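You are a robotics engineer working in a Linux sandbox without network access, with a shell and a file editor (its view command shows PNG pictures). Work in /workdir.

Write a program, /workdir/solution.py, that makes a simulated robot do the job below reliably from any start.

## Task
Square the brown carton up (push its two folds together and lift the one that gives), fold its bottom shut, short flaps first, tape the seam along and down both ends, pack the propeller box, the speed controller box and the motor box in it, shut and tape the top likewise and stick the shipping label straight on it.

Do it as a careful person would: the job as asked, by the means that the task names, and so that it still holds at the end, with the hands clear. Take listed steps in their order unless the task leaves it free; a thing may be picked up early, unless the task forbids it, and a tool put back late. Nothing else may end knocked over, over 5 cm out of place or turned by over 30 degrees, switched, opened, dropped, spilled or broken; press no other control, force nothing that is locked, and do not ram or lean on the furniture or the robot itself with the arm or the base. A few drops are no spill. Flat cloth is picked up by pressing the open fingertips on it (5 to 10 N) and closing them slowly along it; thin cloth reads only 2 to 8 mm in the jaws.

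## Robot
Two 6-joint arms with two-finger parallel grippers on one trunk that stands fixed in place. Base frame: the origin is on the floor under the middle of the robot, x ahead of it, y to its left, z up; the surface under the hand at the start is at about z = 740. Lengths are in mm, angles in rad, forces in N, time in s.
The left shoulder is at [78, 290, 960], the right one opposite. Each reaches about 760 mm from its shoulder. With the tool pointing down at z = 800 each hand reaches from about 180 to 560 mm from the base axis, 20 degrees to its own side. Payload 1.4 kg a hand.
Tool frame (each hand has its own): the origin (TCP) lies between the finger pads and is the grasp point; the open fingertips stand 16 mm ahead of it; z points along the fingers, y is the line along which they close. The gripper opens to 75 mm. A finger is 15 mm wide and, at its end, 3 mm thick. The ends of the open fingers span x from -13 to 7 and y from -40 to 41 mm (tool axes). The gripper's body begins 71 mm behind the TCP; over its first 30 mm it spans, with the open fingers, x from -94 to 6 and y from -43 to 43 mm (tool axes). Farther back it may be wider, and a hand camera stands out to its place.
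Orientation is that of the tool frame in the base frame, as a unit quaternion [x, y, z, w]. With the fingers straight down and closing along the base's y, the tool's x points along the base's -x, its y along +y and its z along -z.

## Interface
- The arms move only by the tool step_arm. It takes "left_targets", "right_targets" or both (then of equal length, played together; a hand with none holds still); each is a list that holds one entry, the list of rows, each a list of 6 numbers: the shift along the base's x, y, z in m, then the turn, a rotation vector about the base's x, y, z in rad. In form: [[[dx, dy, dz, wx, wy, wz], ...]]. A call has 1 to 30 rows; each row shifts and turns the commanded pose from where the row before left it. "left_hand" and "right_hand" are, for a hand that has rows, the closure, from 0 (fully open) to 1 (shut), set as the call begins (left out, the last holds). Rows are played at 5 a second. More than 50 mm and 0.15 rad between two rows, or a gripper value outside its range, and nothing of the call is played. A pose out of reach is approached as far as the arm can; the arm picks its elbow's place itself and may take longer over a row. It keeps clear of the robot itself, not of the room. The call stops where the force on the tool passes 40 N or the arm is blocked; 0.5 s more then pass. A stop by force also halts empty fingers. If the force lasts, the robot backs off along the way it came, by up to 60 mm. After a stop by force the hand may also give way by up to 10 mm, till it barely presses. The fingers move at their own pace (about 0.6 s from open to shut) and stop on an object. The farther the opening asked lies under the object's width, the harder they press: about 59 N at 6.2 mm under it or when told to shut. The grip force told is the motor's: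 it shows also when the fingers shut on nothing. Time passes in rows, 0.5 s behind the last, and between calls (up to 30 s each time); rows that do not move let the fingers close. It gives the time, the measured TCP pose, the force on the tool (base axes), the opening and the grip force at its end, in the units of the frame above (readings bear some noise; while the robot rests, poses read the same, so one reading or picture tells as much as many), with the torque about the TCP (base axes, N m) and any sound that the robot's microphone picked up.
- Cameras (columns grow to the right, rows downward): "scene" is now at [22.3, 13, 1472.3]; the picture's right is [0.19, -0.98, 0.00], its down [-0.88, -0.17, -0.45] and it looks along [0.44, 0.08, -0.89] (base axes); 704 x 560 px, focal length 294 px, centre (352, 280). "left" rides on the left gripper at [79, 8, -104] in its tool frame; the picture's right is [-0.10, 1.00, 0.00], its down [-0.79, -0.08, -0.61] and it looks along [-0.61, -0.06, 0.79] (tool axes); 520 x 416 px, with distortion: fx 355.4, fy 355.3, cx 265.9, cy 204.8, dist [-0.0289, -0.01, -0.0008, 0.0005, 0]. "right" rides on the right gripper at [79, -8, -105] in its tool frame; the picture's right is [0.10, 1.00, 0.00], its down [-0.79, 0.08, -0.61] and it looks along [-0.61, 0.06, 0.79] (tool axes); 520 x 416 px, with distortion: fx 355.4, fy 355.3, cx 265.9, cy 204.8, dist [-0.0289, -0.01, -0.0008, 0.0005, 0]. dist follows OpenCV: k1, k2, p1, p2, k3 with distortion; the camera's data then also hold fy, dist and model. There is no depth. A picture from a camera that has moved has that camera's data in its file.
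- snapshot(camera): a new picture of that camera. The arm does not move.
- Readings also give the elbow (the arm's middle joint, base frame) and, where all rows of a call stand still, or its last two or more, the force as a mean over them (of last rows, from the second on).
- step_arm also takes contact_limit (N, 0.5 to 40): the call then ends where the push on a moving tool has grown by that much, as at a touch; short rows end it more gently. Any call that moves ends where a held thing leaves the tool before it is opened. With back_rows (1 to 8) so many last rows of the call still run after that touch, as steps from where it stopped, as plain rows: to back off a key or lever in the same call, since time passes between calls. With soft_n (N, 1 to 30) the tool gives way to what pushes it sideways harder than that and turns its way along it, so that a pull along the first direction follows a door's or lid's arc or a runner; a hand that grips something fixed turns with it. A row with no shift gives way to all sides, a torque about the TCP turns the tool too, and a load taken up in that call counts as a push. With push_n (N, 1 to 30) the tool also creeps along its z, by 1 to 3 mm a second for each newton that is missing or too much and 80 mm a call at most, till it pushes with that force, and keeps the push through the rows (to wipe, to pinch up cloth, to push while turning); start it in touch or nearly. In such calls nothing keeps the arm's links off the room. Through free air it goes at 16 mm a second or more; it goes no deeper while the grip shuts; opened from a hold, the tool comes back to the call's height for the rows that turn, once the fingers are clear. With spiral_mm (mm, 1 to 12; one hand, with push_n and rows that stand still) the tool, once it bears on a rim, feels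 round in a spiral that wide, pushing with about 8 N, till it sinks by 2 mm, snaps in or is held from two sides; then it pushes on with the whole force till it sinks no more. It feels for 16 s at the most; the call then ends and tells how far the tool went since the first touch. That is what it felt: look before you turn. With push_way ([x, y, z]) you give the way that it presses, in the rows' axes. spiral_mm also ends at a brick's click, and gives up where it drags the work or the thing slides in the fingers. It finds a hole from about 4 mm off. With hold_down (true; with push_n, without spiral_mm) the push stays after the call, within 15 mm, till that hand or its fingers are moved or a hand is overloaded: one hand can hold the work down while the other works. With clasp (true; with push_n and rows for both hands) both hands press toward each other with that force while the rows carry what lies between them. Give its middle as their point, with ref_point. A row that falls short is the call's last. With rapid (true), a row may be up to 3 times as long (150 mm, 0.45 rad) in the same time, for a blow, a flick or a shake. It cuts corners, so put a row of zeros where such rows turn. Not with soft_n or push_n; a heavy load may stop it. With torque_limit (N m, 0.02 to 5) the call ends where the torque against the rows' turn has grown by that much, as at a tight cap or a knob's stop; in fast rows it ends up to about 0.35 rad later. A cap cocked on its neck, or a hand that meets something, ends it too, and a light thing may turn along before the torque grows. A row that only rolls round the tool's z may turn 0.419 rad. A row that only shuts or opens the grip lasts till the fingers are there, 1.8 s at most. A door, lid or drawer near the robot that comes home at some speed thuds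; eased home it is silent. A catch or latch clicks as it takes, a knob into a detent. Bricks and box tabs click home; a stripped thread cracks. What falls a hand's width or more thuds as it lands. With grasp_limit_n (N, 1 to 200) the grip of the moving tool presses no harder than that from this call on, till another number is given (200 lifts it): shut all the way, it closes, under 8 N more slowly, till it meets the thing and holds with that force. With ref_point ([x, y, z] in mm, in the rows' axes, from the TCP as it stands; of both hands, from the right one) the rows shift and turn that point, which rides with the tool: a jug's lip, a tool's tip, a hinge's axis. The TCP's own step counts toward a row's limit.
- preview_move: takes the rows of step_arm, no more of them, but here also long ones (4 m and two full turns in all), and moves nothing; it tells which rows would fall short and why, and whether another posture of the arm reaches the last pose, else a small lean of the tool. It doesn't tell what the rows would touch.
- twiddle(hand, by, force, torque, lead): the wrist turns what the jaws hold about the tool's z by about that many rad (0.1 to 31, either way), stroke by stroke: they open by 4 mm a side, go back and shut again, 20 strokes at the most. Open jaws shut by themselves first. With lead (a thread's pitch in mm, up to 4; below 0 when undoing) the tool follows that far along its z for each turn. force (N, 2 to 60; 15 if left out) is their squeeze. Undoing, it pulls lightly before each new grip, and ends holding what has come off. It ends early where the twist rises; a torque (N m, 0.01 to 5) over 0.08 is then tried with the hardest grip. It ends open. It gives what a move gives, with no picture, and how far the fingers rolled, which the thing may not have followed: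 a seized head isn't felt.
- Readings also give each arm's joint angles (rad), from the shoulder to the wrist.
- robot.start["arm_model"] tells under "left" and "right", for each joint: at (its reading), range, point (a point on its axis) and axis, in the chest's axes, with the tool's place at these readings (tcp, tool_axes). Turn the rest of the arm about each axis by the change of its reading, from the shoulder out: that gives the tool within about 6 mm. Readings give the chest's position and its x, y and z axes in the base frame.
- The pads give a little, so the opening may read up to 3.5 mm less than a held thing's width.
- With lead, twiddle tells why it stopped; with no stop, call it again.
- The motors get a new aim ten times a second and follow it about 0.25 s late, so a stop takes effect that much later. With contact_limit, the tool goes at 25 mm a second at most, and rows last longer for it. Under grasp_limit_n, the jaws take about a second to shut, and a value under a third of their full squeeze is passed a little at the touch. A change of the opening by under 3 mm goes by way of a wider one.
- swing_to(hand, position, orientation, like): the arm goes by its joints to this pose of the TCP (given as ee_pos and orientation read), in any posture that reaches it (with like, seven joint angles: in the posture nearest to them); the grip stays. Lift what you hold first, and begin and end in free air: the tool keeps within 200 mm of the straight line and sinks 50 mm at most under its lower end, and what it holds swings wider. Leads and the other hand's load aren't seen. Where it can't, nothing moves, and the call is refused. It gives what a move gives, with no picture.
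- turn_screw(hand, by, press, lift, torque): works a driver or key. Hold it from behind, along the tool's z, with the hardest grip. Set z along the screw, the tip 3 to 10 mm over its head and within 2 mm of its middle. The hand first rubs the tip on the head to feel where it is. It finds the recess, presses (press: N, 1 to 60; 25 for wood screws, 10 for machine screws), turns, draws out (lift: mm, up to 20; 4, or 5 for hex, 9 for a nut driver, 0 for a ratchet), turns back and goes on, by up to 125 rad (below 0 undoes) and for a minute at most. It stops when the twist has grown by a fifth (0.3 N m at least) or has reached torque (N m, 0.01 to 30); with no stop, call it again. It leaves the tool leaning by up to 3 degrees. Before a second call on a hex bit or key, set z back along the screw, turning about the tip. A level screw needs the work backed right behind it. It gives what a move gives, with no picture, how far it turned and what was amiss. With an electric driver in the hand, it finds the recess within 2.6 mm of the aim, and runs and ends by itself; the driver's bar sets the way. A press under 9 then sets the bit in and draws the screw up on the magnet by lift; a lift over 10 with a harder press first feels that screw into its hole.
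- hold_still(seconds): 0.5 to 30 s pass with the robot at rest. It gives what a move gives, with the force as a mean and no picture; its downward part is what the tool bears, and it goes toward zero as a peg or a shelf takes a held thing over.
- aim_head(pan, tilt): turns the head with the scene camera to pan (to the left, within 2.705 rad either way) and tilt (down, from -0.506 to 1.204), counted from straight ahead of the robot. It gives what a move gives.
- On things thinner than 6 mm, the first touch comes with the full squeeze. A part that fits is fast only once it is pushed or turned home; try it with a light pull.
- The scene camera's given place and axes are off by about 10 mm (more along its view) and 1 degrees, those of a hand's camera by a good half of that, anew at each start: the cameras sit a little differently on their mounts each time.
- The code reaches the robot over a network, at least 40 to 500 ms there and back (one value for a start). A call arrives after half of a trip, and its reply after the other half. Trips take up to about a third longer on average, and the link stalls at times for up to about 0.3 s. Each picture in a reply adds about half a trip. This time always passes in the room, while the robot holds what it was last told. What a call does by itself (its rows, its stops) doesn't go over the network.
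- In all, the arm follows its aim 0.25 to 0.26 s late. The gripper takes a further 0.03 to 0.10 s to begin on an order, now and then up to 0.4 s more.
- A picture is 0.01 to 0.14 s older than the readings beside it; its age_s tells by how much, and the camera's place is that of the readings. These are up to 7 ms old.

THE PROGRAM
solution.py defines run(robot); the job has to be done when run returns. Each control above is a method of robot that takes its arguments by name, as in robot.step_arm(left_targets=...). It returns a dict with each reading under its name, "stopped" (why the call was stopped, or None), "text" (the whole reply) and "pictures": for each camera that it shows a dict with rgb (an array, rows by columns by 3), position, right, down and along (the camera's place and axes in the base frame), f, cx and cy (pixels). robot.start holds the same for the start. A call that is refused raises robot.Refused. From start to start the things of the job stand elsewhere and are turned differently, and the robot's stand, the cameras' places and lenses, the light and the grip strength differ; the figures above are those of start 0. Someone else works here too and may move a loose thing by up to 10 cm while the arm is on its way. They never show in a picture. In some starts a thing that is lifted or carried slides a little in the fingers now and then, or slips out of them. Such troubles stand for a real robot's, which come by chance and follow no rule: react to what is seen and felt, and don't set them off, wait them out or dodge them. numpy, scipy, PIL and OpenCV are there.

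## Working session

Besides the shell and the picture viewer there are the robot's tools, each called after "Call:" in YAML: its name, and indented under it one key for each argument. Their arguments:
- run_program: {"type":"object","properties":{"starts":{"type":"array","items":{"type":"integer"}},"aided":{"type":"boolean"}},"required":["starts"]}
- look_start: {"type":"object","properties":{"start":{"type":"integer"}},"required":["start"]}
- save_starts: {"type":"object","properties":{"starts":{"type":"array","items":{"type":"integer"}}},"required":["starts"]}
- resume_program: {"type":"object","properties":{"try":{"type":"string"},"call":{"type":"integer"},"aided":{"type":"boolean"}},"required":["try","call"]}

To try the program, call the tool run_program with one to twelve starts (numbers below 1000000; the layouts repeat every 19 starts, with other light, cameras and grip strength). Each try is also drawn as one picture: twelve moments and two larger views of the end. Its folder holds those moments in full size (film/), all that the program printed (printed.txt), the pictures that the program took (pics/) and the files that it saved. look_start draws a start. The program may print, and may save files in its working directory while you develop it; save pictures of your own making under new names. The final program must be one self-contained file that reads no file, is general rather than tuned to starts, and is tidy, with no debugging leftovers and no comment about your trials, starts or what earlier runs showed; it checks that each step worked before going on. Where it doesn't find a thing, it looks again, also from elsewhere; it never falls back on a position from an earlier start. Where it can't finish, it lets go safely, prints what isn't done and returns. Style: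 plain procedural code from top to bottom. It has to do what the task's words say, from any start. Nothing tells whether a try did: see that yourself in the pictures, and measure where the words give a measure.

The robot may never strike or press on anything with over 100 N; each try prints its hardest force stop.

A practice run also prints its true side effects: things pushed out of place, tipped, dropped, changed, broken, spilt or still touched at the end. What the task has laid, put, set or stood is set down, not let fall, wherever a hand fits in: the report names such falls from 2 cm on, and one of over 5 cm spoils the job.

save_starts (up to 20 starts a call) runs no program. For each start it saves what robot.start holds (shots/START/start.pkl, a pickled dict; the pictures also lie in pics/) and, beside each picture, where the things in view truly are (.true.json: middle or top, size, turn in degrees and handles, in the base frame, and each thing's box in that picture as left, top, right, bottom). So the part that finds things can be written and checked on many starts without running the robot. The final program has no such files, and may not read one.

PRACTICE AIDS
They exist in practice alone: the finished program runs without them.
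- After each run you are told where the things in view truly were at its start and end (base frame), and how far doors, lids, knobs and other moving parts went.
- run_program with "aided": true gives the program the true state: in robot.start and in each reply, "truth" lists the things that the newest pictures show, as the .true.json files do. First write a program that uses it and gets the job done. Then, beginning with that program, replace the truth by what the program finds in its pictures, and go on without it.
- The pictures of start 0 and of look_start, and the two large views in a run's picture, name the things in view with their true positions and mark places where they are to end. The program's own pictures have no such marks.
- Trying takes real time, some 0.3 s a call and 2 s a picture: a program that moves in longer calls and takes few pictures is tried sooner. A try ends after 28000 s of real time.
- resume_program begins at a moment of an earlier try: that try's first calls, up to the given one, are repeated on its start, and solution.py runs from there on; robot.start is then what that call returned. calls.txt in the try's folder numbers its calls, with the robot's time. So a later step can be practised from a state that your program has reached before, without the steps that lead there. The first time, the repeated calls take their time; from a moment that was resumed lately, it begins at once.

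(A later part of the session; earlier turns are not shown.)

View /workdir/runs/053_start45/film.png

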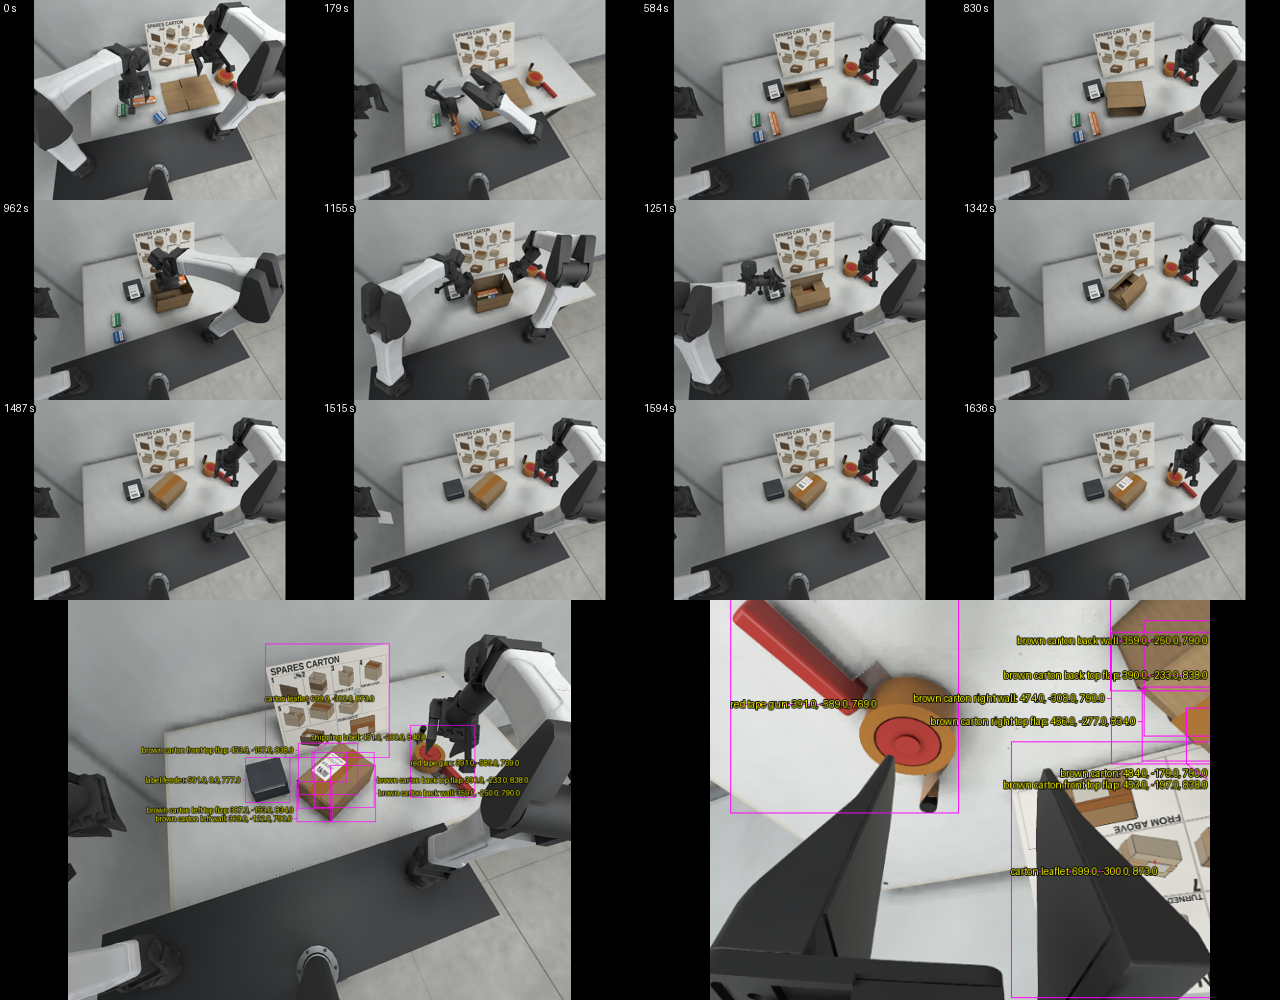

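```bash
cd /workdir && cat > dev/sq.sh <<'E'
#!/bin/bash
# squaring attempts of a run, one line per call: left and right
awk '/^STEP 2/{on=1} /^STEP 3/{on=0} on' $1 | awk '/<< arrange/{on=1} /PRINT|TRUE/{print; on=0} on && / work /' | sed 's/known.*err/err/; s/  */ /g; s/\[ /[/g; s/ \]/]/g; s/\.\([] ]\)/\1/g' | awk '/ work l /{l=$0; sub(/.* work l /,"",l); sub(/\] \[[^]]*\] F/,"] F",l); sub(/ w[0-9]*$/,"",l); sub(/^\[[^]]*\] /,"",l); next} / work r /{r=$0; sub(/.* work r /,"",r); sub(/\] \[[^]]*\] F/,"] F",r); print $1, "L", l, "R", r; next} {print}' | cut -c1-150
E
chmod +x dev/sq.sh; for s in 51 56; do echo == $s; dev/sq.sh runs/053_start$s/out.txt | head -34; done; echo == 45;  dev/sq.sh runs/053_start45/out.txt | head -14
```

```text
== 51
 TRUE T0 [348.5 -309.7 -1.8] wall 2 flaps [0 0 0 0 0 0 0 -1] err [2.7 -3 -0.4]
117 L e [-3.9 1.2 -2.8] F [0.1 0.5 0.2] R [344 -495 748] e [0.8 0.3 -0.3] F [-0.3 -0.3 0.4] w6
120 L e [1.1 -0.4 3.7] F [0 -2.4 -1.9] R [345 -487 748] e [-0.3 -2.1 0.1] F [0.2 3.3 -1.9] w6
121 L e [0.1 -0.7 3.2] F [-0.1 -7.3 -4.7] R [345 -487 748] e [0.4 -2.3 -0.9] F [0.2 8 -2.3] w6
122 L e [-1.3 -0.5 2] F [-0.3 -10.7 -4.1] R [345 -482 782] e [3.6 -6.9 -6.9] F [-0.4 11.7 -0] w5
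123 L e [0.1 -0.5 2.7] F [-0.2 -11 -4.5] R [345 -473 805] e [4.6 -12.6 -8.4] F [-0.2 12.9 -1.3] w5
124 L e [0.3 -0.4 2.5] F [-0.3 -12.4 -4.4] R [345 -473 805] e [4.7 -12.9 -5.9] F [-0.2 14.5 -2] w5
125 L e [-1 -0.8 2.2] F [-0.4 -13.4 -4] R [345 -473 805] e [4.9 -12 -6.4] F [-0.3 15.5 -1.9] w5
126 L e [-1.1 -0.4 1.6] F [-0.5 -14.9 -3.9] R [345 -473 805] e [4.4 -11.7 -6.4] F [-0.2 16.9 -2.1] w5
127 L e [-0.6 -1 2.1] F [-0.6 -16.2 -3.8] R [345 -473 805] e [3.8 -11.3 -7] F [-0.1 18.3 -2.3] w5
128 L e [-0.8 -1 2] F [-0.7 -17.8 -3.9] R [345 -473 805] e [4.7 -11.3 -6.9] F [-0.3 19.4 -2.3] w5
129 L e [-32.6 -69 60.3] F [-0.8 4.5 3.3] R [345 -473 805] e [-11.7 69.2 30.1] F [-1.1 -3.6 4] w6
PRINT square the carton up: a hand has slipped off its fold
 TRUE T0 [346.4 -242.3 -5.5] wall 4 flaps [0 0 0 0 0 0 0 -1] err [2.5 -4.1 -0.3]
 TRUE T0 [347 -306.1 -2.9] wall 6 flaps [0 0 0 0 0 0 0 -2] err [2.2 -3.3 -0]
153 L e [-2.5 -0.1 -2] F [0.2 0.5 0.8] R [340 -492 748] e [-1.8 -0 0.2] F [0.5 0.5 -0.7] w6
155 L e [-1.4 -2.1 3] F [0.2 -1.7 -1.4] R [340 -484 748] e [-2.5 0.6 -0.2] F [0.4 2.8 -1.5] w6
156 L e [-2.1 -2.5 3.1] F [-0.1 -6.5 -4.2] R [340 -484 748] e [-2.2 0.2 -1] F [0.6 7.7 -2.1] w6
157 L e [-2.3 -2.3 2.4] F [-0.3 -10.5 -4.1] R [340 -479 782] e [-1.9 1.6 -0.7] F [0.9 10.2 -0.6] w6
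158 L e [-16.2 -28.8 19.6] F [-0.5 -0.1 0.1] R [341 -470 805] e [-5.1 36.7 11.5] F [0.2 0.8 0.3] w6
PRINT square the carton up: a hand has slipped off its fold
 TRUE T0 [338 -293.3 -5.2] wall 5 flaps [0 0 0 0 0 0 0 -2] err [1.4 -3.2 -0.1]
169 L e [-1 2.1 -2.5] F [-0.2 0.7 1.2] R [322 -479 748] e [-1.2 0.9 0.1] F [0.2 0 -0.2] w6
171 L e [-2.5 -0.7 -1.5] F [-0.5 -0.8 -0.4] R [323 -471 748] e [-1.5 -1 -0.4] F [0.5 3.1 -1.6] w6
172 L e [-2.9 -1.3 -1.1] F [-1 -5.6 -3.1] R [323 -471 748] e [-0.9 -1.5 -0.7] F [0.8 7.9 -2.5] w6
173 L e [-22.1 -17 2.2] F [-0.7 -2.6 1.3] R [324 -465 782] e [-3.3 29.3 15.2] F [0.2 2.5 0.7] w6
174 L e [-28.6 -25.4 6.3] F [-0.4 0.3 2.3] R [324 -457 805] e [-5.5 34 11.9] F [0.4 2.6 -0.8] w6
PRINT square the carton up: a hand has slipped off its fold
 TRUE T0 [320.9 -277.5 10.3] wall 6 flaps [1 0 0 0 1 0 0 -2] err [1.6 -3.1 0.1]
 TRUE T0 [341.4 -285.2 -0.7] wall 6 flaps [1 0 0 0 1 0 0 -2] err [1.4 -3 -0.2]
199 L e [-3.1 1.7 -2.1] F [0.5 -0.7 -0.8] R [340 -471 748] e [-1.2 1 -0.1] F [0 0.1 0.1] w6
201 L e [2.3 -5.5 4.8] F [-0.7 0 0] R [340 -463 748] e [-2.5 1.1 0.1] F [0.5 2.4 -1.5] w6
202 L e [-1.9 -14.1 8.3] F [-1.4 0.2 1] R [340 -463 748] e [-4.4 11.8 1.2] F [-0.1 4 -0.4] w6
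203 L e [-6.9 -30.5 22.9] F [-1 -0.2 0.7] R [340 -458 782] e [-10.6 32.5 8.3] F [0.4 2.8 0.9] w6
== 56
 TRUE T0 [364.2 -297 -3] wall 2 flaps [0 0 0 0 0 0 0 0] err [2 4.6 0.5]
138 L e [-2.5 1.9 -2.3] F [0.6 -1.3 -0.9] R [358 -475 748] e [-1.1 1.5 -0.8] F [-0 -0.4 0.7] w6
141 L e [-1.5 -0.8 3] F [0.3 -2.7 -2.5] R [359 -467 748] e [-2.7 0.3 -0.9] F [0.7 2.5 -1.7] w6
142 L e [-2.4 -1.5 2.6] F [0.2 -7.4 -4.9] R [359 -467 748] e [-2.1 -0.3 -1.6] F [0.9 7.2 -2.3] w6
143 L e [-2.7 -2.3 2.8] F [-0.1 -10.6 -4.3] R [359 -462 782] e [-1.1 -4.8 -6.6] F [0.7 11.6 -0.1] w5
144 L e [-2.2 -1.3 2] F [-0.1 -11 -4.6] R [359 -453 805] e [0 -9.6 -5.4] F [1 12.9 -2.2] w5
145 L e [-1.6 -1.7 2.9] F [-0.2 -12.4 -4.6] R [359 -453 805] e [0.3 -10.4 -6.1] F [1.1 14.3 -2.4] w5
146 L e [-2.3 -2.1 2.4] F [-0.5 -13.2 -4.1] R [359 -453 805] e [1.1 -10.5 -5.6] F [1 15.4 -2.5] w5
147 L e [-2.7 -1.9 2.1] F [-0.5 -14.7 -4.1] R [359 -453 805] e [0.6 -10.7 -6] F [1.1 16.9 -2.7] w5
148 L e [-2 -2.3 2.9] F [-0.6 -16.1 -4.1] R [359 -453 805] e [0.2 -10.8 -6.4] F [1.4 18.2 -3.1] w5
149 L e [-2 -2 2.4] F [-0.8 -17.5 -3.9] R [359 -453 805] e [1 -11.1 -6.5] F [1.7 19 -3.5] w5
150 L e [-2.4 -1.9 2.2] F [-0.8 -19 -4] R [359 -453 805] e [1 -11.7 -6.8] F [2.2 20.3 -4.2] w5
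151 L e [-0.6 -1.8 4.1] F [-0.9 3.2 3.9] R [360 -443 822] e [-0.6 -11.2 -18.4] F [0 -1.3 0.9] w6
PRINT square the carton up: stopped in row 4 (right hand): the force on the tool passed its limit at 40 N (the readings are from after the stop); the 
 TRUE T0 [367.2 -292.3 -3] wall 5 flaps [0 0 0 0 0 1 0 -1] err [1.7 4.3 0.9]
162 L e [-1.6 1.2 -2.3] F [0.5 -0.8 -0.1] R [362 -471 748] e [-1.7 0.8 -0.6] F [0.3 0.2 -0.2] w6
165 L e [-1.7 -1.2 1.2] F [-0.1 -1.2 -1.1] R [363 -463 748] e [-2.8 0.9 -0.6] F [0.4 2.6 -1.3] w6
166 L e [-3.3 -1.7 0.5] F [-0.4 -5.5 -3.4] R [363 -463 748] e [-2.3 0.2 -1.4] F [0.5 7.3 -1.8] w5
167 L e [-4.2 -3.2 -0.8] F [-0.9 -7.8 -2] R [363 -458 782] e [-1.4 16.2 6.9] F [0.1 5.8 0.5] w6
168 L e [-21.7 -17 -0.6] F [-0.7 1 3.6] R [363 -449 805] e [-7.4 35.9 13.1] F [0.3 1.9 -0.7] w6
PRINT square the carton up: a hand has slipped off its fold
 TRUE T0 [339 -307.7 -5.3] wall 4 flaps [0 0 0 0 0 1 0 -1] err [1.3 4.8 0.8]
179 L e [-3.6 0.6 -2.2] F [0.3 0.4 0.5] R [326 -485 748] e [-1 2.2 -1] F [0 -0.7 0.6] w6
182 L e [0.2 -2.1 2.1] F [-0.2 -1.9 -1.6] R [326 -477 748] e [-2.6 2.2 -0.6] F [0.5 2 -1.1] w6
183 L e [0 -3.1 2.6] F [-0.6 -6.3 -4.1] R [326 -477 748] e [-2.3 1.3 -1.4] F [0.9 6.9 -1.8] w5
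184 L e [-0.7 -4.8 3.9] F [-0.7 -9.9 -4] R [327 -472 782] e [-1.4 15.6 7.2] F [0.5 6.5 -0.2] w6
185 L e [-2.9 -7.7 4.1] F [-0.6 -8.1 -2.9] R [328 -463 805] e [-4 21.4 7.7] F [0.7 6.2 -1.4] w6
186 L e [-2.8 -7.8 3.5] F [-0.4 -5.5 -2.8] R [328 -454 822] e [-4.1 16.8 7.2] F [0.8 5.3 -2.6] w6
187 L e [-3.2 -7.3 3] F [-0.2 -3.5 -2.8] R [330 -437 843] e [-4.1 11.2 6.2] F [0.8 4.6 -3] w6
188 L e [-2.3 -6.9 3.2] F [-0.2 -3.3 -3.2] R [332 -408 865] e [-2.6 11.7 0.5] F [0.1 1.8 -0.6] w6
189 L e [-1.9 -6.9 3.2] F [-0.2 -2.6 -3.1] R [335 -374 879] e [-1.7 8.3 -1.7] F [0 1.5 -0.7] w6
190 L e [-1.8 -6.5 2.7] F [-0.2 -1.8 -2.9] R [338 -338 884] e [-1 -3.3 2.9] F [1.2 7.6 -6.2] w5
191 L e [-1.2 -5.6 1.8] F [-0.2 -1.9 -3.2] R [341 -290 875] e [-3.3 2.9 -4.2] F [0.2 2.5 -1.6] w6
192 L e [0 -2.5 -1.9] F [-0.2 0.7 -0.7] R [342 -281 871] e [1.3 -13.9 -17.9] F [-0 2.8 -2.7] w6
== 45
 TRUE T0 [359.1 -336.1 -2.2] wall 2 flaps [0 0 0 0 0 0 0 0] err [-7.8 -0.2 -0.2]
136 L e [-0.9 1.9 -1.5] F [0.3 -0.4 -0.1] R [344 -519 748] e [0.1 -0.6 -2.2] F [0.2 0.1 -0.1] w6
140 L e [0.8 2.2 -0] F [1 -4.7 -3.1] R [344 -511 748] e [0.1 -3.7 -1.6] F [-0 3.4 -1.2] w6
141 L e [0.6 1.2 -0.1] F [0.3 -8.5 -5.1] R [344 -511 748] e [0.3 -4 -2.8] F [0 8 -1.6] w5
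142 L e [0.5 0.3 0.3] F [-0.2 -11.5 -4.3] R [344 -506 782] e [-0.7 -3.9 -2.6] F [0.5 11.7 -0.9] w5
143 L e [0.5 0.3 0.4] F [-0.2 -11.4 -4.3] R [344 -497 805] e [0.1 7.9 16.3] F [0.7 11.1 -5.5] w6
144 L e [0.8 1 -0.6] F [-0.1 -9.3 -4.6] R [345 -487 822] e [0.1 10.8 15.4] F [0.4 7.7 -5.1] w6
145 L e [0.4 1.3 -1.3] F [0 -7.1 -4.5] R [346 -470 843] e [-0.8 11.1 11.1] F [0.2 5.4 -4.4] w6
146 L e [0.3 1.1 -1.2] F [0.1 -6.5 -4.5] R [347 -441 865] e [-1.4 11.8 7.4] F [-0.3 3.5 -2.8] w6
147 L e [0.6 1.2 -1.1] F [0 -5.7 -4.4] R [348 -408 879] e [-3.9 10.3 2.5] F [0.1 2.5 -2] w6
148 L e [0.8 0.7 -0.7] F [0 -5 -4.4] R [350 -371 884] e [-4.4 7.9 -0.4] F [0.1 1.8 -1.2] w6
149 L e [0.1 0.4 -1.4] F [-0.4 -3.6 -3.5] R [352 -324 875] e [0.3 -0.4 -3.7] F [-0.5 4 -2.4] w6
150 L e [0.8 1.5 -1.4] F [0.1 -1.6 -2.3] R [352 -314 871] e [-0.5 -5.5 -4.9] F [0.4 2.6 -6.6] w6
153 L e [1.8 0.1 -1.9] F [-1.7 2.9 2.8] R [354 -267 837] e [5.3 -10.2 8.6] F [3.4 7.6 -12.5] w6
```

```bash
cd /workdir && a=$(grep "CHECKPOINT step 10" runs/053_start44/out.txt | awk '{print $5}'); awk -v a=$a '{ if ($1+0>0) n=$1+0; if (n>=a && n<=a+62) print }' runs/053_start44/out.txt | grep "work\|PRINT\|TRUE\|ease max\|>> " | cut -c1-130 | sed 's/  */ /g; s/known.*//' | head -60; echo; a=$(grep "CHECKPOINT step 10" runs/053_start54/out.txt | awk '{print $5}'); awk -v a=$a '{ if ($1+0>0) n=$1+0; if (n>=a && n<=a+62) print }' runs/053_start54/out.txt | grep "work\|PRINT\|TRUE\|>> " | cut -c1-130 | sed 's/  */ /g; s/known.*//' | head -32
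```

```text
 542 >> arrange long_folding
 ease max 0.48 at [ 380.5 -209.2 -2.1], n>0.7: 0 of 1
 ease max 1.04 at [ 335. -250. -6.], n>0.7: 24 of 315
 ease max 1.25 at [ 335. -250. -10.], n>0.7: 150 of 177
 542 >> carry long_folding
 ease max 1.04 at [ 335. -250. -6.], n>0.7: 24 of 315
 ease max 1.25 at [ 335. -250. -10.], n>0.7: 150 of 177
 545 1511 work l [385. -88. 805.] e [-0.9 1.2 -0.2] [ 0.2 0.6 -0. ] F [ 0.4 -0.9 -0.9] w0
 545 1511 work r [ 376. -330. 805.] e [ 1.5 -2. -2.4] [-0.5 -0.1 -0. ] F [-0.2 0.1 0.7] w0
 547 1514 work l [385. -98. 805.] e [-4.2 -3.4 1.3] [-0.4 0.5 -0.4] F [ 0.6 -0.1 0.4] w0
 547 1514 work r [ 377. -320. 805.] e [-1. 1.4 0.5] [ 0.8 0.1 -0.2] F [ 0.1 1.6 -1.4] w0
 548 1516 work l [385. -98. 805.] e [-4.7 -3.4 1.3] [-0.2 1. -0.3] F [ 0.7 -3.9 0.2] w0
 548 1516 work r [ 377. -320. 805.] e [-1.8 1.8 0.6] [ 0.6 0.1 -0.3] F [ 0.2 4.9 -1. ] w0
 549 1520 work l [ 354. -119. 805.] e [4.9 0.6 2.1] [-0.1 -0.2 0.4] F [-0.4 -5.9 -1.4] w0
 549 1520 work r [ 346. -341. 805.] e [-1.4 7.1 0.5] [ 1.6 -0. 0.1] F [-0.5 2.8 0.7] w0
 551 1523 work l [ 354. -109. 805.] e [-2.6 -0. -1.8] [ 0.3 0.6 -0.1] F [0.4 0.1 0.4] w0
 551 1523 work r [ 346. -351. 805.] e [-1.5 1.4 0.5] [0.4 0. 0. ] F [ 0.1 0.2 -0.7] w0
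 552 1525 work l [355. -93. 820.] e [-1.2 0.1 -0.1] [ 0.2 0.4 -0.1] F [ 0.3 -0.3 -0.2] w0
 552 1525 work r [ 345. -367. 820.] e [-3.1 1.1 -1.1] [ 0.5 0.5 -0.1] F [ 0.4 0.6 -0.8] w0
 TRUE T3 [ 350.4 -226.5 -0.1] wall 90 flaps [90 90 90 90 0 88 1 88] 
 ease max 0.99 at [ 357.5 -228.5 -0.8], n>0.7: 1 of 1
 557 1538 work l [ 287. -143. 888.] e [ 0.1 -0.9 -0.7] [0.8 0.5 0.2] F [0.1 0.6 1.3] w34
 559 1542 work l [ 287. -143. 888.] e [ 0.7 -0.5 -1.5] [0.9 0.1 0.2] F [-0.2 1.1 -5.8] w3
 560 1545 work l [ 297. -143. 887.] e [-0.7 -0.3 -1.4] [ 0.8 -1.4 -0.1] F [-0.2 2.5 -5.1] w3
 561 1547 work l [ 307. -143. 883.] e [-0.5 -1.2 -1.5] [ 0.6 -0.8 -0.5] F [ 0.2 1. -5.9] w3
 562 1549 work l [ 316. -143. 878.] e [-0.1 -0.8 -1.5] [ 0.5 -0.7 -0.3] F [ 0.2 0.6 -6. ] w3
 563 1552 work l [ 324. -143. 871.] e [-0.2 -1. -1.4] [ 0.2 -0.6 -0.3] F [ 0.2 0.4 -6.5] w3
 564 1554 work l [ 330. -143. 863.] e [-0.4 -0.9 -2.1] [ 0.1 -0.3 -0.1] F [ 0.1 0.5 -6.8] w3
 565 1556 work l [ 334. -143. 853.] e [-0.7 -0.6 -1.8] [ 0.1 -0.2 -0.1] F [ 0.2 0.3 -7. ] w3
 567 1564 work l [ 322. -143. 874.] e [ 0.7 -0.7 -1.6] [0.3 0.2 0.2] F [-0. 0.3 -0.5] w3
 569 1569 work l [335. -81. 887.] e [-1.4 -0.6 0.4] [ 0.4 0.4 -0.2] F [0.6 0.1 0.7] w24
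 TRUE T3 [ 353.5 -225.8 0.8] wall 90 flaps [90 90 90 87 0 88 41 88] 
 571 >> arrange long_folding
 ease max 0.88 at [ 360.5 -227.9 0.3], n>0.7: 1 of 1
 574 1583 work l [ 430. -142. 888.] e [-3.4 0.9 -2. ] [0.6 0.7 0. ] F [0.3 0.3 0.5] w34
 576 1587 work l [ 430. -142. 888.] e [-1.1 1. -2.5] [0.8 0.2 0.5] F [-0.3 0.9 -6.2] w3
 577 1590 work l [ 420. -142. 886.] e [ 0.5 1.3 -1.6] [0.8 1. 0.6] F [ 0.1 -0.2 -6.7] w3
 578 1592 work l [ 410. -143. 883.] e [ 1. 0.9 -0.4] [0.6 1.3 0.8] F [ 0.1 -0.4 -6.9] w3
 579 1594 work l [ 402. -143. 878.] e [0.7 1. 0. ] [0.7 1.4 0.7] F [ 0.4 -0.8 -6.9] w3
 580 1597 work l [ 394. -143. 871.] e [ 0.3 1.5 -0.9] [0.3 0.7 0.9] F [-2.4 4.6 2.2] w3
PRINT fold the long top flaps: stopped in row 7 (left hand): the arm was blocked; the commanded pose is now the measured one
 580 >> withdraw
 TRUE T3 [ 347.7 -221. 5.4] wall 90 flaps [90 90 90 90 22 88 41 88] 
 588 >> arrange long_folding
 ease max 0.22 at [ 354.9 -222.8 4.8], n>0.7: 0 of 1
 ease max 1.25 at [ 350. -250. -10.], n>0.7: 89 of 315
 ease max 1.25 at [ 335. -250. -10.], n>0.7: 192 of 249
 588 >> carry long_folding
 ease max 1.25 at [ 350. -250. -10.], n>0.7: 89 of 315
 ease max 1.25 at [ 335. -250. -10.], n>0.7: 192 of 249
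 591 1625 work l [ 345. -102. 805.] e [-0.1 2.8 -2.8] [ 0.3 0.2 -0. ] F [-0.2 -0.8 -0.6] w0
 591 1625 work r [ 365. -343. 805.] e [-2.8 1.6 -2.6] [-0. 0.4 -0.2] F [-0.1 -0.6 1.4] w0
 593 1629 work l [ 346. -112. 805.] e [ 1.6 -3.3 3.5] [-0.5 -0.4 -0.1] F [ 0.1 -0.7 -0.1] w0
 593 1629 work r [ 364. -334. 805.] e [-0.7 1.1 1.8] [ 0.5 0.1 -0.1] F [ 0.1 1.3 -1.1] w0
 594 1631 work l [ 346. -112. 805.] e [ 0.7 -3.8 3.3] [-0.5 -0.3 -0.1] F [ 0.5 -3.8 0.3] w0
 594 1631 work r [ 364. -334. 805.] e [-0.3 1.5 1.6] [ 0.4 0.1 -0.1] F [-0.3 4.3 -0.5] w0
 595 1634 work l [ 399. -119. 805.] e [-9. -5.5 2.1] [-0.7 1. -1. ] F [ 0.9 -3.2 0.3] w0
 595 1634 work r [ 391. -341. 805.] e [-1.3 2. -0.5] [0.1 0.5 0.5] F [0.4 3.4 1.2] w0
 597 1638 work l [ 399. -109. 805.] e [-1.2 -1.2 -1.2] [ 0.2 0. -0.4] F [0.2 0.6 0.8] w0
 597 1638 work r [ 391. -351. 805.] e [1.1 1.3 0.4] [ 0.2 -0.1 0.3] F [-0.1 -0.8 0.6] w0

 542 >> arrange long_folding
 542 >> carry long_folding
 545 1424 work l [370. -66. 807.] e [-3.7 0.5 -3.4] [ 0.4 0.5 -0. ] F [0. 1.1 1.3] w0
 545 1424 work r [ 356. -308. 807.] e [-1.1 -1.3 -1.8] [ 0.2 0.2 -0.1] F [ 0.4 1.3 -1.5] w0
 547 1427 work l [369. -76. 807.] e [ 3.3 -2.4 2. ] [-0.6 -0.6 0.2] F [-0.5 -0.6 -0. ] w0
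 547 1427 work r [ 356. -298. 807.] e [-2.6 1.2 -1.3] [ 0.8 0.6 -0.1] F [ 0.5 1.8 -1.4] w0
 548 1429 work l [369. -76. 807.] e [ 2.8 -3.2 2.6] [-0.4 -0.4 0.2] F [-0.4 -3.9 0.3] w0
 548 1429 work r [ 356. -298. 807.] e [-2.4 1. -1.5] [ 0.5 0.6 -0.2] F [ 0.6 4.9 -0.6] w0
 549 1432 work l [ 399. -141. 807.] e [ 2.9 -0.9 2.9] [-0.5 -0.6 0.4] F [-1.2 -4.3 -0.3] w0
 549 1432 work r [ 361. -359. 807.] e [-2.4 6.9 -0.1] [1.6 0.7 0.1] F [0.5 2.8 0.9] w0
 550 1434 work l [ 401. -131. 807.] e [ 1.3 -1.5 0.7] [-0. 0.1 0.2] F [0.1 0.1 0.1] w0
 550 1434 work r [ 359. -369. 807.] e [-1.5 1.3 -0.9] [ 0.4 0.1 -0.3] F [ 0. 0.3 -0.5] w0
 551 1436 work l [ 404. -115. 822.] e [ 2.9 -2.6 0.9] [-0.3 -0.8 0.3] F [-0.5 1.1 0.8] w0
 551 1436 work r [ 356. -385. 822.] e [-0.8 0.6 -1.6] [0.5 0.3 0. ] F [ 0.2 0.2 -0.3] w0
 TRUE T3 [ 392.3 -246.3 -9.7] wall 92 flaps [90 90 90 90 1 86 1 88] 
 556 1450 work l [ 326. -147. 889.] e [-2. 0.2 -3.3] [0.4 0.3 0.1] F [-0. 1.1 0.7] w34
 558 1454 work l [ 326. -147. 889.] e [-1.8 -1. -4.2] [0.4 0.3 0.2] F [-0.2 2. -6.4] w3
 559 1456 work l [ 336. -149. 888.] e [-2.2 -0.5 -4.2] [ 0.2 -0.8 -0.4] F [-0. 1.6 -6.5] w3
 560 1458 work l [ 345. -150. 885.] e [-1.7 -0.5 -4.6] [ 0.2 -0.7 -0.3] F [ 0. 1.3 -6.4] w3
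 561 1460 work l [ 354. -152. 880.] e [-0.8 -1.1 -4.8] [ 0.1 -0.3 -0.1] F [-0. 1. -6.9] w3
 562 1463 work l [ 362. -153. 873.] e [-0.6 -1.1 -4.8] [ 0. -0.4 -0.1] F [ 0. 0.8 -6.9] w3
 563 1465 work l [ 368. -154. 864.] e [-1.4 -1.5 -4.9] [ 0. -0.4 -0.1] F [ 0.2 0.8 -6.8] w3
 564 1468 work l [ 372. -155. 855.] e [-0.9 -1.3 -4.3] [ 0.1 -0.3 0.2] F [ 0.1 0.7 -6.8] w3
 566 1476 work l [ 359. -153. 875.] e [ 0.8 -0.6 -3.4] [0.3 0.5 0.5] F [-0.3 0.5 -0.9] w3
 568 1481 work l [382. -93. 888.] e [-0.7 0.2 -6.6] [0.6 0.6 0.6] F [-0.5 1. 0.2] w24
 TRUE T3 [ 395.6 -245.5 -8. ] wall 92 flaps [90 90 90 90 1 86 41 88] 
 570 >> arrange long_folding
 570 >> carry long_folding
 573 1495 work l [ 401. -125. 806.] e [-1.4 1. -4.6] [0.2 0.3 0.2] F [-0.3 0.7 0.8] w0
 573 1495 work r [ 368. -365. 806.] e [-1. -1.5 -2. ] [ 0.4 0.2 -0. ] F [ 0.7 1.2 -1.4] w0
 575 1498 work l [ 400. -135. 806.] e [ 1.2 -2.4 2. ] [-0.3 0. 0.1] F [-0. -0.9 -0.1] w0
 575 1498 work r [ 369. -355. 806.] e [-2.3 2. -1.2] [0.9 0.5 0.1] F [ 0.6 1.3 -0.9] w0
```

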